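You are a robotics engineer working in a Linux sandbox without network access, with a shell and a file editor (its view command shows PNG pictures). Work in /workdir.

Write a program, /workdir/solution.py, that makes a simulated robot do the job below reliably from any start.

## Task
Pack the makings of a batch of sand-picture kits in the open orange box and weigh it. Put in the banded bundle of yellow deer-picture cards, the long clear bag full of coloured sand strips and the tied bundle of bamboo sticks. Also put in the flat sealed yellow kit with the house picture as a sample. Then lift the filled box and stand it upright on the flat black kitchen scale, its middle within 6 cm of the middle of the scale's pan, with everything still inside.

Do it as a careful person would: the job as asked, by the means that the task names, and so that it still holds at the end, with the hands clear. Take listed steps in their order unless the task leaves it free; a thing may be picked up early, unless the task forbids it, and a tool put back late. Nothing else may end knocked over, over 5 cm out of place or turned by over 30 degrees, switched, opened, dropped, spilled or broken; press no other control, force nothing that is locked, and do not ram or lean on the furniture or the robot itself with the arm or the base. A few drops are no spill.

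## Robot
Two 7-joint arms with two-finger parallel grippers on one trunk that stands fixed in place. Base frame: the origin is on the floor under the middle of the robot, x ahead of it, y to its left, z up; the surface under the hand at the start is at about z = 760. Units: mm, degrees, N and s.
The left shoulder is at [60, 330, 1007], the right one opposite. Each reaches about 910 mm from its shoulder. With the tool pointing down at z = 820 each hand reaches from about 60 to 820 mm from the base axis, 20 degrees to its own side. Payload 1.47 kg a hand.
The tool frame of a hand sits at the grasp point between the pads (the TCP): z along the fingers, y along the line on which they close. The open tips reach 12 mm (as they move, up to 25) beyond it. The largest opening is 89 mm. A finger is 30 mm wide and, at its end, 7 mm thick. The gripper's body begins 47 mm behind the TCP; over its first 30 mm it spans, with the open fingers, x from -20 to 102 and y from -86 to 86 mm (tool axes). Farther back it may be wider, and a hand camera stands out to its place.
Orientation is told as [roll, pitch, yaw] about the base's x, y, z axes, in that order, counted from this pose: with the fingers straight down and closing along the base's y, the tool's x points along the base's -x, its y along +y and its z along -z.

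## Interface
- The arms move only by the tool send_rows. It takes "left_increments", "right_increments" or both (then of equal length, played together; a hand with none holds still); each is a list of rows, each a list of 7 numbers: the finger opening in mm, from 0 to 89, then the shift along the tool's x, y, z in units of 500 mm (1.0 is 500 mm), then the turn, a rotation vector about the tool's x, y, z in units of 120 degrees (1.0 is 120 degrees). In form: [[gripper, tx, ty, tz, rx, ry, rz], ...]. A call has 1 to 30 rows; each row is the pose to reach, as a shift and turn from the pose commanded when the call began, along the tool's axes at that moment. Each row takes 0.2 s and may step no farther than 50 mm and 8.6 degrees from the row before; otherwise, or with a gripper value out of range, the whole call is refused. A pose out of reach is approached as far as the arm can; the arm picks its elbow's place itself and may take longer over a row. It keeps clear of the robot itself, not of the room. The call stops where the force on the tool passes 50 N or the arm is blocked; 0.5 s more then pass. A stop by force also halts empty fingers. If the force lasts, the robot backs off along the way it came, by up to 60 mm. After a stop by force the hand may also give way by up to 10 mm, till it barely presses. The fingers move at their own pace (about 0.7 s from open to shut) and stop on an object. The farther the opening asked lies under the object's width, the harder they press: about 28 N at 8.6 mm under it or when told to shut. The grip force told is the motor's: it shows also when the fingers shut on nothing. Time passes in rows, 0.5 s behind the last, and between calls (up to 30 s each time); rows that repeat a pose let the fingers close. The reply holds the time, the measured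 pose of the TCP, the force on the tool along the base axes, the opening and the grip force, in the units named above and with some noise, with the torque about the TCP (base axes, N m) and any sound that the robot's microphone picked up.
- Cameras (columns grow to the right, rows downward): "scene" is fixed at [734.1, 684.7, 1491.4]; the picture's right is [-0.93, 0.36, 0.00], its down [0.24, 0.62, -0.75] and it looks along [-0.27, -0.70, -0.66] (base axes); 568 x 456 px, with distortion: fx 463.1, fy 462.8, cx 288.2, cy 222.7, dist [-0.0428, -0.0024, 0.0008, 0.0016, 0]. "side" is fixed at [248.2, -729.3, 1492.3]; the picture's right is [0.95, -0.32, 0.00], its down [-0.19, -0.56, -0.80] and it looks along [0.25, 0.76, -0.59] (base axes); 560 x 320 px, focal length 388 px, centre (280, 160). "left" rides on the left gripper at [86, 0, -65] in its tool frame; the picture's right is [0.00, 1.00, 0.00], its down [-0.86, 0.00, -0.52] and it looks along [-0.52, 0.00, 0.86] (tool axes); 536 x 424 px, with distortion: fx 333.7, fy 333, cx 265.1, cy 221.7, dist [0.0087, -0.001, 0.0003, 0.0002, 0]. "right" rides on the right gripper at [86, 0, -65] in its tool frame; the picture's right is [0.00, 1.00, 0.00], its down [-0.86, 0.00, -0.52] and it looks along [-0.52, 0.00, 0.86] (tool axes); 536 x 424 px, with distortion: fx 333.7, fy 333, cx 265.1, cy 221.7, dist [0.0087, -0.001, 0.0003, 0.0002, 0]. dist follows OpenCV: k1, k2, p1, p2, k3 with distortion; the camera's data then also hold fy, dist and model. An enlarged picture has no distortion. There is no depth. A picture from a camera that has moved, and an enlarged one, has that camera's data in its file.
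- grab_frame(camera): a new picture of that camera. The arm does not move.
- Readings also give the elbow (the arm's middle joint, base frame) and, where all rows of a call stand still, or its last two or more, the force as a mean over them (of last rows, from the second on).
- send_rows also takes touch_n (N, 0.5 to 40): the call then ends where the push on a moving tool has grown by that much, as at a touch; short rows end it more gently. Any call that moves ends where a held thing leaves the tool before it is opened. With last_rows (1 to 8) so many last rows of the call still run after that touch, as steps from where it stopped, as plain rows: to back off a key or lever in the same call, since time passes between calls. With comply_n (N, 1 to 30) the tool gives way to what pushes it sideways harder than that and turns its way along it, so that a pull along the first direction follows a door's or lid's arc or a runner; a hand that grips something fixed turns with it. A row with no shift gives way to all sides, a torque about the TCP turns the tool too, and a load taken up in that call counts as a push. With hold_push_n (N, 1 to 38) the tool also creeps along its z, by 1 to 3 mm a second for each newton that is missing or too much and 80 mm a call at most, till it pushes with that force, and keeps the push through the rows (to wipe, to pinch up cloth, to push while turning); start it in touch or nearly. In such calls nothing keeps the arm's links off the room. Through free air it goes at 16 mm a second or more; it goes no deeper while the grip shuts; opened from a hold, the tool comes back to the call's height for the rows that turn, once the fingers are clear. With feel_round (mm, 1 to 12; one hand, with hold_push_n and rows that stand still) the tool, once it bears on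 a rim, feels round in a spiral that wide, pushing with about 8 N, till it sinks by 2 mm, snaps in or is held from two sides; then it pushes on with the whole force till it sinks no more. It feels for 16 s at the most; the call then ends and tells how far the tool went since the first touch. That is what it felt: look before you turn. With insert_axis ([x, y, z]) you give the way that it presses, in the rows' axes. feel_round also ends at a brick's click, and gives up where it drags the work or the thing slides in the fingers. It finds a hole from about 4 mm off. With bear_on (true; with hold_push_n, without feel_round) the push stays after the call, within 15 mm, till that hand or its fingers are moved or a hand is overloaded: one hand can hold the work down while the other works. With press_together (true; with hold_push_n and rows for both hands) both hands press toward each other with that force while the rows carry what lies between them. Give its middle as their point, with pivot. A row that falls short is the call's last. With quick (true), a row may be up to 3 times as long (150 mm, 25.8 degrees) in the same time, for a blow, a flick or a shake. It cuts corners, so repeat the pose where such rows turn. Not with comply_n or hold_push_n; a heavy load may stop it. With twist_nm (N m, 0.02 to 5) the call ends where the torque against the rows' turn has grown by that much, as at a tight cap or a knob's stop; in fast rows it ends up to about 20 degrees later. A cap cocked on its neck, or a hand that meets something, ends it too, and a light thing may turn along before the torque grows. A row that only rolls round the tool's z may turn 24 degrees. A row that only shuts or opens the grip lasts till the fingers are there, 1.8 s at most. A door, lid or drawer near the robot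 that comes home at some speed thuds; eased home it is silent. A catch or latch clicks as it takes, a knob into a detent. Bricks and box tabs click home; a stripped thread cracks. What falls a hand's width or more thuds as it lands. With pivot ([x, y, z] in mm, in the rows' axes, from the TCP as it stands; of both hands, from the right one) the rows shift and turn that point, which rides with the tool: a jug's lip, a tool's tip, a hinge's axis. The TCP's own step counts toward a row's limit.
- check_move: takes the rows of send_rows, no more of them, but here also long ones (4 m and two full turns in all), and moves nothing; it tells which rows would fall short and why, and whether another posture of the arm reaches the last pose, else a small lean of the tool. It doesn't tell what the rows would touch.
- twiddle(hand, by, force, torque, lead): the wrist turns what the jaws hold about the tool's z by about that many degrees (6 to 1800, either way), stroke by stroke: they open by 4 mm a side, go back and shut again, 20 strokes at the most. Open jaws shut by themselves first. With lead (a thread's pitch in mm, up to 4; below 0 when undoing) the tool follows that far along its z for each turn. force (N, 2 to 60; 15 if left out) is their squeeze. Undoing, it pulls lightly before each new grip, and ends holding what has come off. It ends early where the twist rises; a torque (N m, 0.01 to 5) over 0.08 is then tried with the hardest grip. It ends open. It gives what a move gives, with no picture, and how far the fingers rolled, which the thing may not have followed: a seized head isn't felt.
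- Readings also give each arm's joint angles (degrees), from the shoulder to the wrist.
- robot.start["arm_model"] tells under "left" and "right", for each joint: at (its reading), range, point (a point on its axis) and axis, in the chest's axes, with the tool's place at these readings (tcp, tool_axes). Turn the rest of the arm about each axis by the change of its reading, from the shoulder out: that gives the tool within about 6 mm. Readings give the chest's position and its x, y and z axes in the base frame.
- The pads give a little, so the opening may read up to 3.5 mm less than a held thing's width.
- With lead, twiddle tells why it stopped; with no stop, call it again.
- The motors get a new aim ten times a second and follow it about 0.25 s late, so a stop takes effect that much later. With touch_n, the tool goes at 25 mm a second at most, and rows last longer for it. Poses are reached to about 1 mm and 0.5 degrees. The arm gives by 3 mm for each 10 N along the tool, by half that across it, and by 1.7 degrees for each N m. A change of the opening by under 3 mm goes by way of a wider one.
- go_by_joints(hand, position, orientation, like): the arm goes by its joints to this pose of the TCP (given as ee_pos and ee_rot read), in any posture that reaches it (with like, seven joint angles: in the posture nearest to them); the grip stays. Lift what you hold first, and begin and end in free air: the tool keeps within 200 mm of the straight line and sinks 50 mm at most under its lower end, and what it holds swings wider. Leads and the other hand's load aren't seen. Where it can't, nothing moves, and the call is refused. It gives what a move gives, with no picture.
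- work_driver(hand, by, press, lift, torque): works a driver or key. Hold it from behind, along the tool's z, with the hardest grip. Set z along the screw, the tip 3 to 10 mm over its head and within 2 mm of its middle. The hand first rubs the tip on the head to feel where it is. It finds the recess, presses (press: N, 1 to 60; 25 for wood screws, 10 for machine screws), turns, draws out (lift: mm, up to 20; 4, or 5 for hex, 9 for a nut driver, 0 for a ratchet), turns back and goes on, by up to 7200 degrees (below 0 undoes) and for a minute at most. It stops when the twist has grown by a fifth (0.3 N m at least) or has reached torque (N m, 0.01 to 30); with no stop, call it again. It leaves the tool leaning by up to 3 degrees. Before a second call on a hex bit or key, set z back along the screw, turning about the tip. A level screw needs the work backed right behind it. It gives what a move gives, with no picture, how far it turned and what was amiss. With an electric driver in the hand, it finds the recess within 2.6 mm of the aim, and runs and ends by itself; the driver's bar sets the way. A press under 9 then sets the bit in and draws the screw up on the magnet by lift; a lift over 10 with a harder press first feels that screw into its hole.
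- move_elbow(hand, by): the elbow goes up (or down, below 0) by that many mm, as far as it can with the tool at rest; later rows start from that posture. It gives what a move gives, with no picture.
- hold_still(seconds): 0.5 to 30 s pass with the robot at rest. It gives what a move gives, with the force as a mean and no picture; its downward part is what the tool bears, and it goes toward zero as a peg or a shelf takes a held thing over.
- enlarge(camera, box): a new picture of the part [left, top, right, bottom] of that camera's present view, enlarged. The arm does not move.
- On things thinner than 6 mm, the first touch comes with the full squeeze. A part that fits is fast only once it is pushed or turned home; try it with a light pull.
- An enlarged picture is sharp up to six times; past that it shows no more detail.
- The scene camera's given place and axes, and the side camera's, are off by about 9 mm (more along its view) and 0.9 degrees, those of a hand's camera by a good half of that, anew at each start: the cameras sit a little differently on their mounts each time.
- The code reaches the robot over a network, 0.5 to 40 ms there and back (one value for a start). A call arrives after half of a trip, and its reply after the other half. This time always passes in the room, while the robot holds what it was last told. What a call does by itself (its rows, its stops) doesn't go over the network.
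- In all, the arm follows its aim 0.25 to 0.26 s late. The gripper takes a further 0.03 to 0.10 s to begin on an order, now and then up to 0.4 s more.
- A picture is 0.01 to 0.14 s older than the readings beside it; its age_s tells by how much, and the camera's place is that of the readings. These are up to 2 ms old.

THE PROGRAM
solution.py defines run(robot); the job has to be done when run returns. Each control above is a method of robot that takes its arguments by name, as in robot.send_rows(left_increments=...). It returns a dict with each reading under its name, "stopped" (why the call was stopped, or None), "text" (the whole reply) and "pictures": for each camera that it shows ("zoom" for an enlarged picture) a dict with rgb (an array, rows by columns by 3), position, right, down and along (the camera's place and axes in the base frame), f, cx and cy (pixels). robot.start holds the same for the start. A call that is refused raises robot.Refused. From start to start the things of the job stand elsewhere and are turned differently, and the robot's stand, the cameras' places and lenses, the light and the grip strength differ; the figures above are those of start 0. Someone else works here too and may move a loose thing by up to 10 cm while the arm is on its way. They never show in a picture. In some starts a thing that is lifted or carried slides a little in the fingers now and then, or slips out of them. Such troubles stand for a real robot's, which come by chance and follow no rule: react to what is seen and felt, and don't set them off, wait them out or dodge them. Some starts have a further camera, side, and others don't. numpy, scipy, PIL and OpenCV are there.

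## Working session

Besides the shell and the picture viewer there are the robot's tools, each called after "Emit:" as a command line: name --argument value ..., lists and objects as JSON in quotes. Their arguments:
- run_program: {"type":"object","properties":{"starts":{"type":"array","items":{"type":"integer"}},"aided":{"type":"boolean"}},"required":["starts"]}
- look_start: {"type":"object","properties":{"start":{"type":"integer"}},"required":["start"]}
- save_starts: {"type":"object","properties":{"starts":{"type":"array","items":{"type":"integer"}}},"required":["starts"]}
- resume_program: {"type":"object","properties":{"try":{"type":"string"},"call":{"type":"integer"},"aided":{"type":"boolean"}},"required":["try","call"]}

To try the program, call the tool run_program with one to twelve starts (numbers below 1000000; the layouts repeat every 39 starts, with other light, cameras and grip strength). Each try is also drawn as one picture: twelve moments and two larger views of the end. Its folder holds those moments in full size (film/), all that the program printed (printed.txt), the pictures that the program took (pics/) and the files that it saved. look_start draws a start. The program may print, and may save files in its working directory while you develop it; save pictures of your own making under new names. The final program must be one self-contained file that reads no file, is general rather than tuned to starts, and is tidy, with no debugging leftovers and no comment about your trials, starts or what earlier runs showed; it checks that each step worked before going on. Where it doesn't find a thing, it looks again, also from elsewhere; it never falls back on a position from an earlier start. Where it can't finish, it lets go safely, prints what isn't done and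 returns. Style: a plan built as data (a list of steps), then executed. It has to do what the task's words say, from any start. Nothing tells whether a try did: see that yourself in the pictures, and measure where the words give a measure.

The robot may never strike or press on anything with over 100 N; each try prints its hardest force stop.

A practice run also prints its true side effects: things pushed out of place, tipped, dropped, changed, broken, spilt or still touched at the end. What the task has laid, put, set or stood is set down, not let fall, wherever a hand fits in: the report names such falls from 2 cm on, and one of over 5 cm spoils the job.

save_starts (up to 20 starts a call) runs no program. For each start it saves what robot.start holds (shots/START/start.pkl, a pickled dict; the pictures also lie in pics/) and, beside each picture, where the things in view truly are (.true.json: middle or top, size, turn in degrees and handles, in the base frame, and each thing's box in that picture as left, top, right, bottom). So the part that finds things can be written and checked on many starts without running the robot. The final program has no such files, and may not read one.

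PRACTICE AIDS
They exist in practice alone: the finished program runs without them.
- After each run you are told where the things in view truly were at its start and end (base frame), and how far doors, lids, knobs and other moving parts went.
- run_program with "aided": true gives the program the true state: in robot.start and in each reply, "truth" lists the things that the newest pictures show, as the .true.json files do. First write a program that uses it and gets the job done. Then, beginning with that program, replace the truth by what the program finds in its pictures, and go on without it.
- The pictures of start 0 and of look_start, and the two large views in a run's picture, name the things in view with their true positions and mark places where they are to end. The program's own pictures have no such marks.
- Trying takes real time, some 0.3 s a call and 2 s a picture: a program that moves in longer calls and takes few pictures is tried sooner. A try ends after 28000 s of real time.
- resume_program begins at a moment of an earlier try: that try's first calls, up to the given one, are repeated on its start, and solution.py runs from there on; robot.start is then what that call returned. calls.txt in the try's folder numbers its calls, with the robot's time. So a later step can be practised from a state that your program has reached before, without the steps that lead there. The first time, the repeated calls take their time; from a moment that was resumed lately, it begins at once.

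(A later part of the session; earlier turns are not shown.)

View /workdir/v/s103.png

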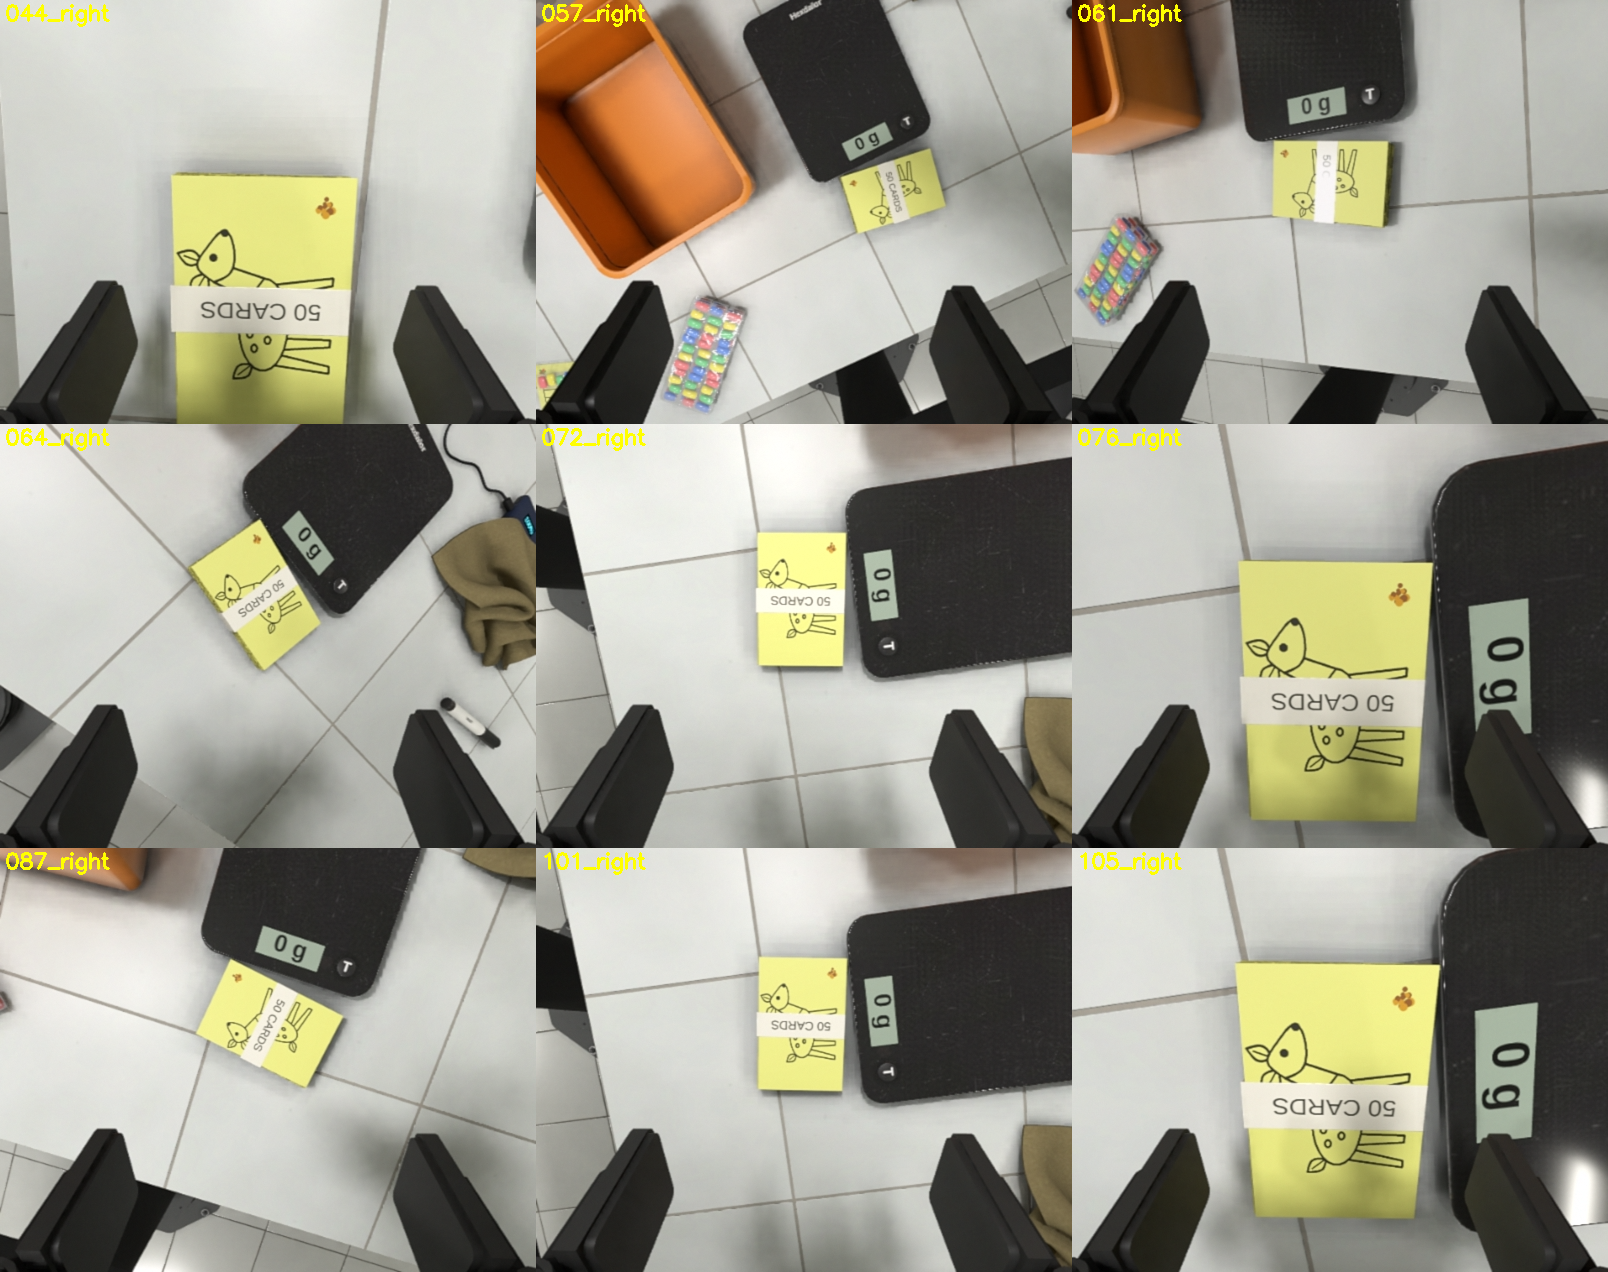

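Emit:
run_program --starts '[112,113,114,115,116,117,118,119,120,121,122,123]'

```text
start 112: the program ran to its end; ended at 365 s after 148 calls; force stops 0; side effects: none; picture: runs/033_start112/film.png
truly, at the start (base frame, mm): card bundle middle [336.0, -205.0, 770.0], turned 173.0 degrees; orange delivery box middle [685.0, 2.0, 815.0], turned 90.0 degrees; bag of sand strips middle [407.0, -19.0, 772.0], turned 18.0 degrees; stick bundle middle [727.0, 230.0, 792.0], turned -22.0 degrees; stiff sealed kit middle [501.0, 264.0, 764.0], turned 77.0 degrees; kitchen scale pan top [668.0, -240.0, 778.0], turned -90.0 degrees; kitchen scale tare button middle [564.0, -295.0, 779.0], slid to -0.0 (shut 0.0, open 2.0)
truly, at the end (base frame, mm): card bundle middle [678.0, -241.0, 792.0], turned 142.0 degrees; orange delivery box middle [677.0, -239.0, 833.0], turned 90.0 degrees; bag of sand strips middle [682.0, -247.0, 814.0], turned -27.0 degrees; stick bundle middle [722.0, -309.0, 814.0], turned -104.0 degrees; stiff sealed kit middle [679.0, -220.0, 830.0], turned 1.0 degrees; kitchen scale pan top [668.0, -240.0, 778.0], turned -90.0 degrees; kitchen scale tare button middle [564.0, -295.0, 779.0], slid to -0.0 (shut 0.0, open 2.0); marker pen middle [605.0, -600.0, 769.0], turned -78.0 degrees
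truly, parts that move: kitchen scale tare button slides from 0 (shut) to 2 (open) mm: -0 at the start, -0 to -0 on the way, -0 at the end
Done: find the things on the table
Done: put the bundle of deer cards in the box
Done: put the bag of sand strips in the box
Done: put the bundle of bamboo sticks in the box
Done: put the sealed house kit in the box
Done: stand the filled box on the scale

start 113: the program ran to its end; ended at 354 s after 175 calls; force stops 0; side effects: none; picture: runs/033_start113/film.png
truly, at the start (base frame, mm): card bundle middle [477.0, -178.0, 770.0], turned -153.0 degrees; orange delivery box middle [790.0, 40.0, 815.0], turned -90.0 degrees; bag of sand strips middle [574.0, 46.0, 772.0], turned 123.0 degrees; stick bundle middle [756.0, 203.0, 792.0], turned 139.0 degrees; stiff sealed kit middle [589.0, 393.0, 764.0], turned -72.0 degrees; kitchen scale pan top [768.0, -240.0, 778.0], turned -90.0 degrees
truly, at the end (base frame, mm): card bundle middle [781.0, -233.0, 792.0], turned 131.0 degrees; orange delivery box middle [774.0, -239.0, 833.0], turned -90.0 degrees; bag of sand strips middle [776.0, -243.0, 814.0], turned 30.0 degrees; stick bundle middle [816.0, -174.0, 814.0], turned -119.0 degrees; stiff sealed kit middle [775.0, -240.0, 830.0], turned -7.0 degrees; kitchen scale pan top [768.0, -240.0, 778.0], turned -90.0 degrees
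truly, parts that move: kitchen scale tare button slides from 0 (shut) to 2 (open) mm: -0 at the start, -0 to -0 on the way, -0 at the end; top stock drawer slides from 0 (shut) to 475 (open) mm: 0 at the start, 0 to 0 on the way, 0 at the end; second stock drawer slides from 0 (shut) to 475 (open) mm: 0 at the start, 0 to 0 on the way, 0 at the end
Done: find the things on the table
Done: put the bundle of deer cards in the box
Trying to put the bag of sand strips in the box: the bag moved
Done: put the bag of sand strips in the box
Done: put the bundle of bamboo sticks in the box
Trying to put the sealed house kit in the box: the kit slipped out of the fingers
Done: put the sealed house kit in the box
Done: stand the filled box on the scale

start 114: the program ran to its end; ended at 421 s after 190 calls; force stops 0; side effects: none; picture: runs/033_start114/film.png
truly, at the start (base frame, mm): card bundle middle [438.0, -315.0, 770.0], turned -123.0 degrees; orange delivery box middle [695.0, 85.0, 815.0], turned -7.0 degrees; bag of sand strips middle [442.0, -44.0, 772.0], turned -155.0 degrees; stick bundle middle [844.0, 272.0, 792.0], turned 170.0 degrees; stiff sealed kit middle [506.0, 466.0, 764.0], turned -40.0 degrees; kitchen scale pan top [718.0, -240.0, 778.0], turned -90.0 degrees
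truly, at the end (base frame, mm): card bundle middle [741.0, -233.0, 792.0], turned 137.0 degrees; orange delivery box middle [729.0, -241.0, 833.0], turned -90.0 degrees; bag of sand strips middle [745.0, -242.0, 814.0], turned -158.0 degrees; stick bundle middle [792.0, -187.0, 814.0], turned -169.0 degrees; stiff sealed kit middle [744.0, -272.0, 830.0], turned 180.0 degrees; kitchen scale pan top [718.0, -240.0, 778.0], turned -90.0 degrees
truly, parts that move: kitchen scale tare button slides from 0 (shut) to 2 (open) mm: -0 at the start, -0 to -0 on the way, -0 at the end
Done: find the things on the table
Done: put the bundle of deer cards in the box
Trying to put the bag of sand strips in the box: the fingers met something beside the bag
Done: put the bag of sand strips in the box
Done: put the bundle of bamboo sticks in the box
Done: put the sealed house kit in the box
Trying to stand the filled box on the scale: the box slipped out of the fingers
Done: stand the filled box on the scale

start 115: the program ran to its end; ended at 372 s after 163 calls; force stops 0; side effects: none; picture: runs/033_start115/film.png
truly, at the start (base frame, mm): card bundle middle [369.0, -217.0, 770.0], turned 72.0 degrees; orange delivery box middle [690.0, 40.0, 815.0], turned -90.0 degrees; bag of sand strips middle [494.0, 4.0, 772.0], turned -31.0 degrees; stick bundle middle [725.0, 212.0, 792.0], turned -3.0 degrees; stiff sealed kit middle [329.0, 61.0, 764.0], turned 83.0 degrees; kitchen scale pan top [668.0, -240.0, 778.0], turned -90.0 degrees; kitchen scale tare button middle [564.0, -295.0, 779.0], slid to -0.0 (shut 0.0, open 2.0)
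truly, at the end (base frame, mm): card bundle middle [676.0, -242.0, 792.0], turned 45.0 degrees; orange delivery box middle [677.0, -240.0, 833.0], turned -90.0 degrees; bag of sand strips middle [678.0, -241.0, 814.0], turned -31.0 degrees; stick bundle middle [632.0, -194.0, 814.0], turned -125.0 degrees; stiff sealed kit middle [681.0, -256.0, 830.0], turned 62.0 degrees; kitchen scale pan top [668.0, -240.0, 778.0], turned -90.0 degrees; marker pen middle [605.0, -600.0, 769.0], turned -78.0 degrees
truly, parts that move: kitchen scale tare button slides from 0 (shut) to 2 (open) mm: -0 at the start, -0 to -0 on the way, -0 at the end
Done: find the things on the table
Done: put the bundle of deer cards in the box
Trying to put the bag of sand strips in the box: the bag moved
Done: put the bag of sand strips in the box
Done: put the bundle of bamboo sticks in the box
Done: put the sealed house kit in the box
Done: stand the filled box on the scale

start 116: the program ran to its end; ended at 353 s after 158 calls; force stops 0; side effects: none; picture: runs/033_start116/film.png
truly, at the start (base frame, mm): card bundle middle [443.0, -249.0, 770.0], turned -141.0 degrees; orange delivery box middle [807.0, -52.0, 815.0], turned -96.0 degrees; bag of sand strips middle [507.0, -101.0, 772.0], turned -103.0 degrees; stick bundle middle [672.0, 155.0, 792.0], turned -100.0 degrees; stiff sealed kit middle [448.0, 267.0, 764.0], turned -75.0 degrees; kitchen scale pan top [768.0, -290.0, 778.0], turned -90.0 degrees
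truly, at the end (base frame, mm): card bundle middle [777.0, -318.0, 792.0], turned -138.0 degrees; orange delivery box middle [775.0, -292.0, 833.0], turned -90.0 degrees; bag of sand strips middle [775.0, -300.0, 814.0], turned -31.0 degrees; stick bundle middle [737.0, -252.0, 814.0], turned -48.0 degrees; stiff sealed kit middle [772.0, -326.0, 830.0], turned 0.0 degrees; kitchen scale pan top [768.0, -290.0, 778.0], turned -90.0 degrees
truly, parts that move: kitchen scale tare button slides from 0 (shut) to 2 (open) mm: -0 at the start, -0 to -0 on the way, -0 at the end
Done: find the things on the table
Done: put the bundle of deer cards in the box
Done: put the bag of sand strips in the box
Done: put the bundle of bamboo sticks in the box
Trying to put the sealed house kit in the box: the left hand had no way with the kit
Done: put the sealed house kit in the box
Done: stand the filled box on the scale

start 117: the program ran to its end; ended at 356 s after 156 calls; force stops 0; side effects: none; picture: runs/033_start117/film.png
truly, at the start (base frame, mm): card bundle middle [384.0, -177.0, 770.0], turned 28.0 degrees; orange delivery box middle [711.0, 66.0, 815.0], turned -8.0 degrees; bag of sand strips middle [351.0, 45.0, 772.0], turned -4.0 degrees; stick bundle middle [794.0, 278.0, 792.0], turned 36.0 degrees; stiff sealed kit middle [462.0, 237.0, 764.0], turned 46.0 degrees; kitchen scale pan top [668.0, -290.0, 778.0], turned -90.0 degrees
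truly, at the end (base frame, mm): card bundle middle [676.0, -257.0, 792.0], turned -44.0 degrees; orange delivery box middle [676.0, -286.0, 833.0], turned -90.0 degrees; bag of sand strips middle [681.0, -275.0, 814.0], turned 149.0 degrees; stick bundle middle [717.0, -357.0, 814.0], turned -60.0 degrees; stiff sealed kit middle [677.0, -269.0, 830.0], turned 1.0 degrees; kitchen scale pan top [668.0, -290.0, 778.0], turned -90.0 degrees; kitchen scale tare button middle [564.0, -345.0, 779.0], slid to -0.0 (shut 0.0, open 2.0)
truly, parts that move: kitchen scale tare button slides from 0 (shut) to 2 (open) mm: -0 at the start, -0 to -0 on the way, -0 at the end
Done: find the things on the table
Done: put the bundle of deer cards in the box
Done: put the bag of sand strips in the box
Done: put the bundle of bamboo sticks in the box
Trying to put the sealed house kit in the box: the kit slipped out of the fingers
Done: put the sealed house kit in the box
Done: stand the filled box on the scale

start 118: the program ran to its end; ended at 400 s after 187 calls; force stops 0; side effects: none; picture: runs/033_start118/film.png
truly, at the start (base frame, mm): card bundle middle [478.0, -407.0, 770.0], turned 1.0 degrees; orange delivery box middle [790.0, 40.0, 815.0], turned -90.0 degrees; bag of sand strips middle [508.0, 52.0, 772.0], turned 17.0 degrees; stick bundle middle [746.0, 227.0, 792.0], turned 9.0 degrees; stiff sealed kit middle [505.0, 421.0, 764.0], turned -84.0 degrees; kitchen scale pan top [768.0, -240.0, 778.0], turned -90.0 degrees
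truly, at the end (base frame, mm): card bundle middle [778.0, -274.0, 792.0], turned 42.0 degrees; orange delivery box middle [775.0, -239.0, 833.0], turned -90.0 degrees; bag of sand strips middle [779.0, -236.0, 814.0], turned 36.0 degrees; stick bundle middle [820.0, -190.0, 814.0], turned 134.0 degrees; stiff sealed kit middle [778.0, -252.0, 830.0], turned -6.0 degrees; kitchen scale pan top [768.0, -240.0, 778.0], turned -90.0 degrees
truly, parts that move: kitchen scale tare button slides from 0 (shut) to 2 (open) mm: -0 at the start, -0 to -0 on the way, -0 at the end
Done: find the things on the table
Trying to put the bundle of deer cards in the box: the cards slipped out of the fingers
Trying to put the bundle of deer cards in the box: the cards slipped out of the fingers
Done: put the bundle of deer cards in the box
Done: put the bag of sand strips in the box
Done: put the bundle of bamboo sticks in the box
Done: put the sealed house kit in the box
Done: stand the filled box on the scale

start 119: the program ran to its end; ended at 375 s after 166 calls; force stops 0; side effects: none; picture: runs/033_start119/film.png
truly, at the start (base frame, mm): card bundle middle [388.0, -361.0, 770.0], turned 161.0 degrees; orange delivery box middle [739.0, -39.0, 815.0], turned -74.0 degrees; bag of sand strips middle [452.0, 8.0, 772.0], turned -165.0 degrees; stick bundle middle [650.0, 153.0, 792.0], turned 106.0 degrees; stiff sealed kit middle [425.0, 180.0, 764.0], turned 165.0 degrees; kitchen scale pan top [718.0, -290.0, 778.0], turned -90.0 degrees
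truly, at the end (base frame, mm): card bundle middle [732.0, -298.0, 792.0], turned 144.0 degrees; orange delivery box middle [728.0, -288.0, 833.0], turned -89.0 degrees; bag of sand strips middle [740.0, -279.0, 814.0], turned -25.0 degrees; stick bundle middle [782.0, -363.0, 814.0], turned 49.0 degrees; stiff sealed kit middle [737.0, -283.0, 830.0], turned 2.0 degrees; kitchen scale tare button middle [614.0, -345.0, 779.0], slid to -0.0 (shut 0.0, open 2.0)
truly, parts that move: kitchen scale tare button slides from 0 (shut) to 2 (open) mm: -0 at the start, -0 to -0 on the way, -0 at the end
Done: find the things on the table
Done: put the bundle of deer cards in the box
Done: put the bag of sand strips in the box
Done: put the bundle of bamboo sticks in the box
Done: put the sealed house kit in the box
Trying to stand the filled box on the scale: the box slipped out of the fingers
Done: stand the filled box on the scale

start 120: the program ran to its end; ended at 364 s after 150 calls; force stops 0; side effects: none; picture: runs/033_start120/film.png
truly, at the start (base frame, mm): card bundle middle [514.0, -389.0, 770.0], turned -111.0 degrees; orange delivery box middle [740.0, 40.0, 815.0], turned -90.0 degrees; bag of sand strips middle [473.0, -38.0, 772.0], turned -58.0 degrees; stick bundle middle [793.0, 241.0, 792.0], turned 6.0 degrees; stiff sealed kit middle [455.0, 159.0, 764.0], turned 7.0 degrees; kitchen scale pan top [718.0, -240.0, 778.0], turned -90.0 degrees
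truly, at the end (base frame, mm): card bundle middle [728.0, -245.0, 792.0], turned 45.0 degrees; orange delivery box middle [725.0, -241.0, 833.0], turned -90.0 degrees; bag of sand strips middle [731.0, -232.0, 814.0], turned -155.0 degrees; stick bundle middle [768.0, -170.0, 814.0], turned 123.0 degrees; stiff sealed kit middle [726.0, -240.0, 830.0], turned -6.0 degrees; kitchen scale pan top [718.0, -240.0, 778.0], turned -90.0 degrees
truly, parts that move: kitchen scale tare button slides from 0 (shut) to 2 (open) mm: -0 at the start, -0 to -0 on the way, -0 at the end
Done: find the things on the table
Done: put the bundle of deer cards in the box
Done: put the bag of sand strips in the box
Done: put the bundle of bamboo sticks in the box
Done: put the sealed house kit in the box
Done: stand the filled box on the scale

start 121: the program ran to its end; ended at 442 s after 211 calls; force stops 0; side effects: none; picture: runs/033_start121/film.png
truly, at the start (base frame, mm): card bundle middle [365.0, -378.0, 770.0], turned -163.0 degrees; orange delivery box middle [690.0, -10.0, 815.0], turned -90.0 degrees; bag of sand strips middle [484.0, -50.0, 772.0], turned -42.0 degrees; stick bundle middle [743.0, 278.0, 792.0], turned 170.0 degrees; stiff sealed kit middle [361.0, 135.0, 764.0], turned -35.0 degrees; kitchen scale pan top [668.0, -290.0, 778.0], turned -90.0 degrees; kitchen scale tare button middle [564.0, -345.0, 779.0], slid to -0.0 (shut 0.0, open 2.0); kitchen scale middle [650.0, -290.0, 769.0], turned -90.0 degrees
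truly, at the end (base frame, mm): card bundle middle [675.0, -288.0, 792.0], turned -141.0 degrees; orange delivery box middle [677.0, -288.0, 833.0], turned -90.0 degrees; bag of sand strips middle [681.0, -287.0, 814.0], turned 153.0 degrees; stick bundle middle [719.0, -344.0, 814.0], turned 113.0 degrees; stiff sealed kit middle [677.0, -243.0, 830.0], turned -1.0 degrees; kitchen scale pan top [668.0, -290.0, 778.0], turned -90.0 degrees; kitchen scale tare button middle [564.0, -345.0, 779.0], slid to -0.0 (shut 0.0, open 2.0)
truly, parts that move: kitchen scale tare button slides from 0 (shut) to 2 (open) mm: -0 at the start, -0 to -0 on the way, -0 at the end
Done: find the things on the table
Trying to put the bundle of deer cards in the box: the cards slipped out of the fingers
Trying to put the bundle of deer cards in the box: the cards moved
Trying to put the bundle of deer cards in the box: the cards slipped out of the fingers
Done: put the bundle of deer cards in the box
Done: put the bag of sand strips in the box
Done: put the bundle of bamboo sticks in the box
Trying to put the sealed house kit in the box: the kit slipped out of the fingers
Done: put the sealed house kit in the box
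Done: stand the filled box on the scale

start 122: the program ran to its end; ended at 385 s after 163 calls; force stops 0; side effects: none; picture: runs/033_start122/film.png
truly, at the start (base frame, mm): card bundle middle [446.0, -387.0, 770.0], turned 114.0 degrees; orange delivery box middle [755.0, -5.0, 815.0], turned -89.0 degrees; bag of sand strips middle [599.0, -34.0, 772.0], turned -4.0 degrees; stick bundle middle [616.0, 177.0, 792.0], turned 143.0 degrees; stiff sealed kit middle [444.0, 144.0, 764.0], turned -92.0 degrees; kitchen scale pan top [718.0, -290.0, 778.0], turned -90.0 degrees
truly, at the end (base frame, mm): card bundle middle [726.0, -292.0, 792.0], turned -141.0 degrees; orange delivery box middle [726.0, -290.0, 833.0], turned -90.0 degrees; bag of sand strips middle [728.0, -297.0, 814.0], turned -29.0 degrees; stick bundle middle [765.0, -359.0, 814.0], turned -159.0 degrees; stiff sealed kit middle [724.0, -256.0, 830.0], turned -3.0 degrees; kitchen scale pan top [718.0, -290.0, 778.0], turned -90.0 degrees; kitchen scale tare button middle [614.0, -345.0, 779.0], slid to -0.0 (shut 0.0, open 2.0)
truly, parts that move: kitchen scale tare button slides from 0 (shut) to 2 (open) mm: -0 at the start, -0 to -0 on the way, -0 at the end
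Done: find the things on the table
Done: put the bundle of deer cards in the box
Trying to put the bag of sand strips in the box: the right hand had no way with the bag
Done: put the bag of sand strips in the box
Done: put the bundle of bamboo sticks in the box
Done: put the sealed house kit in the box
Done: stand the filled box on the scale

start 123: the program ran to its end; ended at 477 s after 219 calls; force stops 0; side effects: none; picture: runs/033_start123/film.png
truly, at the start (base frame, mm): card bundle middle [487.0, -140.0, 770.0], turned 12.0 degrees; orange delivery box middle [740.0, 40.0, 815.0], turned -90.0 degrees; bag of sand strips middle [486.0, 55.0, 772.0], turned 104.0 degrees; stick bundle middle [841.0, 229.0, 792.0], turned -31.0 degrees; stiff sealed kit middle [440.0, 264.0, 764.0], turned 111.0 degrees; kitchen scale pan top [718.0, -240.0, 778.0], turned -90.0 degrees
truly, at the end (base frame, mm): card bundle middle [732.0, -256.0, 792.0], turned 39.0 degrees; orange delivery box middle [727.0, -241.0, 833.0], turned -90.0 degrees; bag of sand strips middle [728.0, -244.0, 814.0], turned 29.0 degrees; stick bundle middle [767.0, -172.0, 814.0], turned 64.0 degrees; stiff sealed kit middle [728.0, -246.0, 830.0], turned -7.0 degrees; kitchen scale pan top [718.0, -240.0, 778.0], turned -90.0 degrees
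truly, parts that move: kitchen scale tare button slides from 0 (shut) to 2 (open) mm: -0 at the start, -0 to -0 on the way, -0 at the end
Done: find the things on the table
Trying to put the bundle of deer cards in the box: the cards moved
Done: put the bundle of deer cards in the box
Done: put the bag of sand strips in the box
Done: put the bundle of bamboo sticks in the box
Trying to put the sealed house kit in the box: the kit slipped out of the fingers
Trying to put the sealed house kit in the box: the kit slipped out of the fingers
Done: put the sealed house kit in the box
Done: stand the filled box on the scale
```

Emit:
run_program --starts '[124,125,126,127,128,129,130,131,132,133,134,135]'

```text
start 124: the program ran to its end; ended at 340 s after 147 calls; force stops 0; side effects: none; picture: runs/034_start124/film.png
truly, at the start (base frame, mm): card bundle middle [448.0, -270.0, 770.0], turned -140.0 degrees; orange delivery box middle [695.0, 14.0, 815.0], turned -75.0 degrees; bag of sand strips middle [419.0, 114.0, 772.0], turned 78.0 degrees; stick bundle middle [625.0, 194.0, 792.0], turned -43.0 degrees; stiff sealed kit middle [459.0, 317.0, 764.0], turned 85.0 degrees; kitchen scale pan top [718.0, -290.0, 778.0], turned -90.0 degrees
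truly, at the end (base frame, mm): card bundle middle [732.0, -284.0, 792.0], turned -138.0 degrees; orange delivery box middle [727.0, -287.0, 833.0], turned -90.0 degrees; bag of sand strips middle [728.0, -288.0, 814.0], turned 28.0 degrees; stick bundle middle [769.0, -210.0, 814.0], turned 47.0 degrees; stiff sealed kit middle [722.0, -298.0, 830.0], turned -106.0 degrees; kitchen scale pan top [718.0, -290.0, 778.0], turned -90.0 degrees; kitchen scale tare button middle [614.0, -345.0, 779.0], slid to -0.0 (shut 0.0, open 2.0)
truly, parts that move: kitchen scale tare button slides from 0 (shut) to 2 (open) mm: -0 at the start, -0 to -0 on the way, -0 at the end
Done: find the things on the table
Done: put the bundle of deer cards in the box
Done: put the bag of sand strips in the box
Done: put the bundle of bamboo sticks in the box
Done: put the sealed house kit in the box
Done: stand the filled box on the scale

start 125: the program ran to its end; ended at 401 s after 173 calls; force stops 0; side effects: none; picture: runs/034_start125/film.png
truly, at the start (base frame, mm): card bundle middle [384.0, -242.0, 770.0], turned -111.0 degrees; orange delivery box middle [741.0, -36.0, 815.0], turned 78.0 degrees; bag of sand strips middle [518.0, -52.0, 772.0], turned 60.0 degrees; stick bundle middle [696.0, 240.0, 792.0], turned 141.0 degrees; stiff sealed kit middle [436.0, 119.0, 764.0], turned 118.0 degrees; kitchen scale pan top [718.0, -290.0, 778.0], turned -90.0 degrees; kitchen scale tare button middle [614.0, -345.0, 779.0], slid to -0.0 (shut 0.0, open 2.0)
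truly, at the end (base frame, mm): card bundle middle [721.0, -290.0, 792.0], turned 42.0 degrees; orange delivery box middle [727.0, -288.0, 833.0], turned 90.0 degrees; bag of sand strips middle [727.0, -294.0, 814.0], turned -28.0 degrees; stick bundle middle [769.0, -350.0, 814.0], turned -170.0 degrees; stiff sealed kit middle [725.0, -289.0, 830.0], turned 8.0 degrees; kitchen scale pan top [718.0, -290.0, 778.0], turned -90.0 degrees; kitchen scale tare button middle [614.0, -345.0, 779.0], slid to -0.0 (shut 0.0, open 2.0)
truly, parts that move: kitchen scale tare button slides from 0 (shut) to 2 (open) mm: -0 at the start, -0 to -0 on the way, -0 at the end
Done: find the things on the table
Done: put the bundle of deer cards in the box
Done: put the bag of sand strips in the box
Done: put the bundle of bamboo sticks in the box
Trying to put the sealed house kit in the box: the kit slipped out of the fingers
Done: put the sealed house kit in the box
Done: stand the filled box on the scale

start 126: the program ran to its end; ended at 355 s after 158 calls; force stops 0; side effects: none; picture: runs/034_start126/film.png
truly, at the start (base frame, mm): card bundle middle [384.0, -275.0, 770.0], turned -174.0 degrees; orange delivery box middle [690.0, -10.0, 815.0], turned -90.0 degrees; bag of sand strips middle [525.0, 77.0, 772.0], turned -3.0 degrees; stick bundle middle [635.0, 258.0, 792.0], turned 63.0 degrees; stiff sealed kit middle [344.0, 141.0, 764.0], turned 108.0 degrees; kitchen scale pan top [668.0, -290.0, 778.0], turned -90.0 degrees; kitchen scale tare button middle [564.0, -345.0, 779.0], slid to -0.0 (shut 0.0, open 2.0)
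truly, at the end (base frame, mm): card bundle middle [680.0, -278.0, 792.0], turned -129.0 degrees; orange delivery box middle [676.0, -289.0, 833.0], turned -90.0 degrees; bag of sand strips middle [683.0, -288.0, 814.0], turned 13.0 degrees; stick bundle middle [619.0, -266.0, 814.0], turned 107.0 degrees; stiff sealed kit middle [681.0, -307.0, 830.0], turned 75.0 degrees; kitchen scale pan top [668.0, -290.0, 778.0], turned -90.0 degrees; kitchen scale tare button middle [564.0, -345.0, 779.0], slid to -0.0 (shut 0.0, open 2.0)
truly, parts that move: kitchen scale tare button slides from 0 (shut) to 2 (open) mm: -0 at the start, -0 to -0 on the way, -0 at the end
Done: find the things on the table
Done: put the bundle of deer cards in the box
Done: put the bag of sand strips in the box
Done: put the bundle of bamboo sticks in the box
Trying to put the sealed house kit in the box: the kit moved
Done: put the sealed house kit in the box
Done: stand the filled box on the scale

start 127: the program ran to its end; ended at 387 s after 168 calls; force stops 0; side effects: none; picture: runs/034_start127/film.png
truly, at the start (base frame, mm): card bundle middle [416.0, -286.0, 770.0], turned -138.0 degrees; orange delivery box middle [693.0, 103.0, 815.0], turned -91.0 degrees; bag of sand strips middle [451.0, -4.0, 772.0], turned -140.0 degrees; stick bundle middle [651.0, 308.0, 792.0], turned 93.0 degrees; stiff sealed kit middle [481.0, 257.0, 764.0], turned -78.0 degrees; kitchen scale pan top [668.0, -240.0, 778.0], turned -90.0 degrees; kitchen scale tare button middle [564.0, -295.0, 779.0], slid to -0.0 (shut 0.0, open 2.0); kitchen scale middle [650.0, -240.0, 769.0], turned -90.0 degrees
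truly, at the end (base frame, mm): card bundle middle [681.0, -254.0, 792.0], turned -143.0 degrees; orange delivery box middle [675.0, -241.0, 833.0], turned -90.0 degrees; bag of sand strips middle [677.0, -246.0, 814.0], turned 30.0 degrees; stick bundle middle [720.0, -171.0, 814.0], turned -130.0 degrees; stiff sealed kit middle [672.0, -265.0, 830.0], turned -2.0 degrees; kitchen scale pan top [668.0, -240.0, 778.0], turned -90.0 degrees; kitchen scale tare button middle [564.0, -295.0, 779.0], slid to -0.0 (shut 0.0, open 2.0); marker pen middle [605.0, -600.0, 769.0], turned -78.0 degrees
truly, parts that move: kitchen scale tare button slides from 0 (shut) to 2 (open) mm: -0 at the start, -0 to -0 on the way, -0 at the end
Done: find the things on the table
Done: put the bundle of deer cards in the box
Done: put the bag of sand strips in the box
Done: put the bundle of bamboo sticks in the box
Done: put the sealed house kit in the box
Done: stand the filled box on the scale

start 128: the program ran to its end; ended at 435 s after 190 calls; force stops 0; side effects: none; picture: runs/034_start128/film.png
truly, at the start (base frame, mm): card bundle middle [472.0, -373.0, 770.0], turned -104.0 degrees; orange delivery box middle [690.0, -10.0, 815.0], turned -90.0 degrees; bag of sand strips middle [349.0, -8.0, 772.0], turned 12.0 degrees; stick bundle middle [647.0, 154.0, 792.0], turned -14.0 degrees; stiff sealed kit middle [425.0, 288.0, 764.0], turned 142.0 degrees; kitchen scale pan top [668.0, -290.0, 778.0], turned -90.0 degrees
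truly, at the end (base frame, mm): card bundle middle [678.0, -290.0, 792.0], turned 43.0 degrees; orange delivery box middle [677.0, -291.0, 833.0], turned -90.0 degrees; bag of sand strips middle [683.0, -304.0, 814.0], turned 26.0 degrees; stick bundle middle [722.0, -218.0, 814.0], turned 116.0 degrees; stiff sealed kit middle [667.0, -308.0, 830.0], turned -103.0 degrees; kitchen scale pan top [668.0, -290.0, 778.0], turned -90.0 degrees; kitchen scale tare button middle [564.0, -345.0, 779.0], slid to -0.0 (shut 0.0, open 2.0)
truly, parts that move: kitchen scale tare button slides from 0 (shut) to 2 (open) mm: -0 at the start, -0 to -0 on the way, -0 at the end
Done: find the things on the table
Trying to put the bundle of deer cards in the box: the cards moved
Done: put the bundle of deer cards in the box
Done: put the bag of sand strips in the box
Done: put the bundle of bamboo sticks in the box
Trying to put the sealed house kit in the box: the kit slipped out of the fingers
Done: put the sealed house kit in the box
Done: stand the filled box on the scale

start 129: the program ran to its end; ended at 388 s after 155 calls; force stops 0; side effects: none; picture: runs/034_start129/film.png
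truly, at the start (base frame, mm): card bundle middle [464.0, -201.0, 770.0], turned -11.0 degrees; orange delivery box middle [653.0, 119.0, 815.0], turned 2.0 degrees; bag of sand strips middle [376.0, 65.0, 772.0], turned 175.0 degrees; stick bundle middle [815.0, 249.0, 792.0], turned -70.0 degrees; stiff sealed kit middle [451.0, 238.0, 764.0], turned -88.0 degrees; kitchen scale pan top [718.0, -290.0, 778.0], turned -90.0 degrees
truly, at the end (base frame, mm): card bundle middle [728.0, -274.0, 792.0], turned -48.0 degrees; orange delivery box middle [726.0, -289.0, 833.0], turned -90.0 degrees; bag of sand strips middle [727.0, -285.0, 814.0], turned -33.0 degrees; stick bundle middle [765.0, -356.0, 814.0], turned -61.0 degrees; stiff sealed kit middle [725.0, -274.0, 830.0], turned 179.0 degrees; kitchen scale pan top [718.0, -290.0, 778.0], turned -90.0 degrees; kitchen scale tare button middle [614.0, -345.0, 779.0], slid to -0.0 (shut 0.0, open 2.0)
truly, parts that move: kitchen scale tare button slides from 0 (shut) to 2 (open) mm: -0 at the start, -0 to -0 on the way, -0 at the end
Done: find the things on the table
Done: put the bundle of deer cards in the box
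Done: put the bag of sand strips in the box
Done: put the bundle of bamboo sticks in the box
Done: put the sealed house kit in the box
Done: stand the filled box on the scale

start 130: the program ran to its end; ended at 312 s after 140 calls; force stops 0; side effects: none; picture: runs/034_start130/film.png
truly, at the start (base frame, mm): card bundle middle [460.0, -300.0, 770.0], turned -22.0 degrees; orange delivery box middle [790.0, 40.0, 815.0], turned -90.0 degrees; bag of sand strips middle [471.0, -82.0, 772.0], turned 1.0 degrees; stick bundle middle [731.0, 289.0, 792.0], turned -148.0 degrees; stiff sealed kit middle [596.0, 150.0, 764.0], turned -40.0 degrees; kitchen scale pan top [768.0, -240.0, 778.0], turned -90.0 degrees
truly, at the end (base frame, mm): card bundle middle [787.0, -277.0, 792.0], turned 42.0 degrees; orange delivery box middle [779.0, -242.0, 833.0], turned -90.0 degrees; bag of sand strips middle [783.0, -244.0, 814.0], turned 32.0 degrees; stick bundle middle [824.0, -188.0, 814.0], turned -47.0 degrees; stiff sealed kit middle [783.0, -257.0, 830.0], turned -7.0 degrees; kitchen scale pan top [768.0, -240.0, 778.0], turned -90.0 degrees
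truly, parts that move: kitchen scale tare button slides from 0 (shut) to 2 (open) mm: -0 at the start, -0 to -0 on the way, -0 at the end
Done: find the things on the table
Done: put the bundle of deer cards in the box
Done: put the bag of sand strips in the box
Done: put the bundle of bamboo sticks in the box
Done: put the sealed house kit in the box
Done: stand the filled box on the scale

start 131: the program ran to its end; ended at 395 s after 164 calls; force stops 0; side effects: none; picture: runs/034_start131/film.png
truly, at the start (base frame, mm): card bundle middle [442.0, -269.0, 770.0], turned -59.0 degrees; orange delivery box middle [665.0, 35.0, 815.0], turned -28.0 degrees; bag of sand strips middle [404.0, 13.0, 772.0], turned 82.0 degrees; stick bundle middle [715.0, 310.0, 792.0], turned -67.0 degrees; stiff sealed kit middle [401.0, 160.0, 764.0], turned 76.0 degrees; kitchen scale pan top [668.0, -240.0, 778.0], turned -90.0 degrees; kitchen scale tare button middle [564.0, -295.0, 779.0], slid to -0.0 (shut 0.0, open 2.0)
truly, at the end (base frame, mm): card bundle middle [670.0, -240.0, 792.0], turned -51.0 degrees; orange delivery box middle [677.0, -242.0, 833.0], turned -90.0 degrees; bag of sand strips middle [677.0, -232.0, 814.0], turned 151.0 degrees; stick bundle middle [716.0, -312.0, 814.0], turned -17.0 degrees; stiff sealed kit middle [676.0, -222.0, 830.0], turned -175.0 degrees; kitchen scale pan top [668.0, -240.0, 778.0], turned -90.0 degrees; kitchen scale tare button middle [564.0, -295.0, 779.0], slid to -0.0 (shut 0.0, open 2.0); marker pen middle [605.0, -600.0, 769.0], turned -78.0 degrees
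truly, parts that move: kitchen scale tare button slides from 0 (shut) to 2 (open) mm: -0 at the start, -0 to -0 on the way, -0 at the end
Done: find the things on the table
Trying to put the bundle of deer cards in the box: the cards moved
Done: put the bundle of deer cards in the box
Done: put the bag of sand strips in the box
Done: put the bundle of bamboo sticks in the box
Done: put the sealed house kit in the box
Done: stand the filled box on the scale

start 132: the program ran to its end; ended at 348 s after 148 calls; force stops 0; side effects: none; picture: runs/034_start132/film.png
truly, at the start (base frame, mm): card bundle middle [501.0, -321.0, 770.0], turned -139.0 degrees; orange delivery box middle [752.0, 70.0, 815.0], turned 4.0 degrees; bag of sand strips middle [373.0, 10.0, 772.0], turned 4.0 degrees; stick bundle middle [616.0, 208.0, 792.0], turned 161.0 degrees; stiff sealed kit middle [403.0, 357.0, 764.0], turned 49.0 degrees; kitchen scale pan top [718.0, -240.0, 778.0], turned -90.0 degrees; kitchen scale tare button middle [614.0, -295.0, 779.0], slid to -0.0 (shut 0.0, open 2.0)
truly, at the end (base frame, mm): card bundle middle [731.0, -220.0, 792.0], turned 133.0 degrees; orange delivery box middle [725.0, -241.0, 833.0], turned -90.0 degrees; bag of sand strips middle [722.0, -235.0, 814.0], turned -30.0 degrees; stick bundle middle [758.0, -314.0, 814.0], turned 176.0 degrees; stiff sealed kit middle [721.0, -221.0, 830.0], turned -178.0 degrees; kitchen scale pan top [718.0, -240.0, 778.0], turned -90.0 degrees
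truly, parts that move: kitchen scale tare button slides from 0 (shut) to 2 (open) mm: -0 at the start, -0 to -0 on the way, -0 at the end
Done: find the things on the table
Done: put the bundle of deer cards in the box
Done: put the bag of sand strips in the box
Done: put the bundle of bamboo sticks in the box
Done: put the sealed house kit in the box
Done: stand the filled box on the scale

start 133: the program ran to its end; ended at 345 s after 146 calls; force stops 0; side effects: none; picture: runs/034_start133/film.png
truly, at the start (base frame, mm): card bundle middle [396.0, -240.0, 770.0], turned -40.0 degrees; orange delivery box middle [690.0, 40.0, 815.0], turned -90.0 degrees; bag of sand strips middle [394.0, -35.0, 772.0], turned -176.0 degrees; stick bundle middle [560.0, 295.0, 792.0], turned 101.0 degrees; stiff sealed kit middle [351.0, 178.0, 764.0], turned 105.0 degrees; kitchen scale pan top [668.0, -240.0, 778.0], turned -90.0 degrees
truly, at the end (base frame, mm): card bundle middle [680.0, -235.0, 792.0], turned -138.0 degrees; orange delivery box middle [676.0, -241.0, 833.0], turned -90.0 degrees; bag of sand strips middle [678.0, -242.0, 814.0], turned -30.0 degrees; stick bundle middle [717.0, -304.0, 814.0], turned 151.0 degrees; stiff sealed kit middle [678.0, -214.0, 830.0], turned 1.0 degrees; kitchen scale pan top [668.0, -240.0, 778.0], turned -90.0 degrees; marker pen middle [605.0, -600.0, 769.0], turned -78.0 degrees
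truly, parts that move: kitchen scale tare button slides from 0 (shut) to 2 (open) mm: -0 at the start, -0 to -0 on the way, -0 at the end
Done: find the things on the table
Done: put the bundle of deer cards in the box
Done: put the bag of sand strips in the box
Done: put the bundle of bamboo sticks in the box
Done: put the sealed house kit in the box
Done: stand the filled box on the scale

start 134: the program ran to its end; ended at 389 s after 155 calls; force stops 0; side effects: none; picture: runs/034_start134/film.png
truly, at the start (base frame, mm): card bundle middle [347.0, -204.0, 770.0], turned -64.0 degrees; orange delivery box middle [648.0, -61.0, 815.0], turned -93.0 degrees; bag of sand strips middle [419.0, 20.0, 772.0], turned 10.0 degrees; stick bundle middle [587.0, 182.0, 792.0], turned 101.0 degrees; stiff sealed kit middle [460.0, 356.0, 764.0], turned 34.0 degrees; kitchen scale pan top [668.0, -290.0, 778.0], turned -90.0 degrees; kitchen scale tare button middle [564.0, -345.0, 779.0], slid to -0.0 (shut 0.0, open 2.0); kitchen scale middle [650.0, -290.0, 769.0], turned -90.0 degrees
truly, at the end (base frame, mm): card bundle middle [681.0, -288.0, 792.0], turned -50.0 degrees; orange delivery box middle [676.0, -291.0, 833.0], turned -90.0 degrees; bag of sand strips middle [675.0, -293.0, 814.0], turned 28.0 degrees; stick bundle middle [720.0, -237.0, 814.0], turned 132.0 degrees; stiff sealed kit middle [677.0, -321.0, 830.0], turned -6.0 degrees; kitchen scale pan top [668.0, -290.0, 778.0], turned -90.0 degrees; kitchen scale tare button middle [564.0, -345.0, 779.0], slid to -0.0 (shut 0.0, open 2.0)
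truly, parts that move: kitchen scale tare button slides from 0 (shut) to 2 (open) mm: -0 at the start, -0 to -0 on the way, -0 at the end
Done: find the things on the table
Done: put the bundle of deer cards in the box
Done: put the bag of sand strips in the box
Done: put the bundle of bamboo sticks in the box
Done: put the sealed house kit in the box
Done: stand the filled box on the scale

start 135: the program ran to its end; ended at 353 s after 148 calls; force stops 0; side effects: none; picture: runs/034_start135/film.png
truly, at the start (base frame, mm): card bundle middle [400.0, -239.0, 770.0], turned -94.0 degrees; orange delivery box middle [738.0, 127.0, 815.0], turned 82.0 degrees; bag of sand strips middle [468.0, 52.0, 772.0], turned -46.0 degrees; stick bundle middle [587.0, 261.0, 792.0], turned 161.0 degrees; stiff sealed kit middle [456.0, 313.0, 764.0], turned 101.0 degrees; kitchen scale pan top [668.0, -240.0, 778.0], turned -90.0 degrees; kitchen scale tare button middle [564.0, -295.0, 779.0], slid to -0.0 (shut 0.0, open 2.0)
truly, at the end (base frame, mm): card bundle middle [680.0, -254.0, 792.0], turned 41.0 degrees; orange delivery box middle [676.0, -240.0, 833.0], turned 90.0 degrees; bag of sand strips middle [678.0, -236.0, 814.0], turned -32.0 degrees; stick bundle middle [713.0, -308.0, 814.0], turned 178.0 degrees; stiff sealed kit middle [681.0, -215.0, 830.0], turned -1.0 degrees; kitchen scale pan top [668.0, -240.0, 778.0], turned -90.0 degrees; kitchen scale tare button middle [564.0, -295.0, 779.0], slid to -0.0 (shut 0.0, open 2.0); marker pen middle [605.0, -600.0, 769.0], turned -78.0 degrees
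truly, parts that move: kitchen scale tare button slides from 0 (shut) to 2 (open) mm: -0 at the start, -0 to -0 on the way, -0 at the end
Done: find the things on the table
Done: put the bundle of deer cards in the box
Done: put the bag of sand strips in the box
Done: put the bundle of bamboo sticks in the box
Done: put the sealed house kit in the box
Done: stand the filled box on the scale
```

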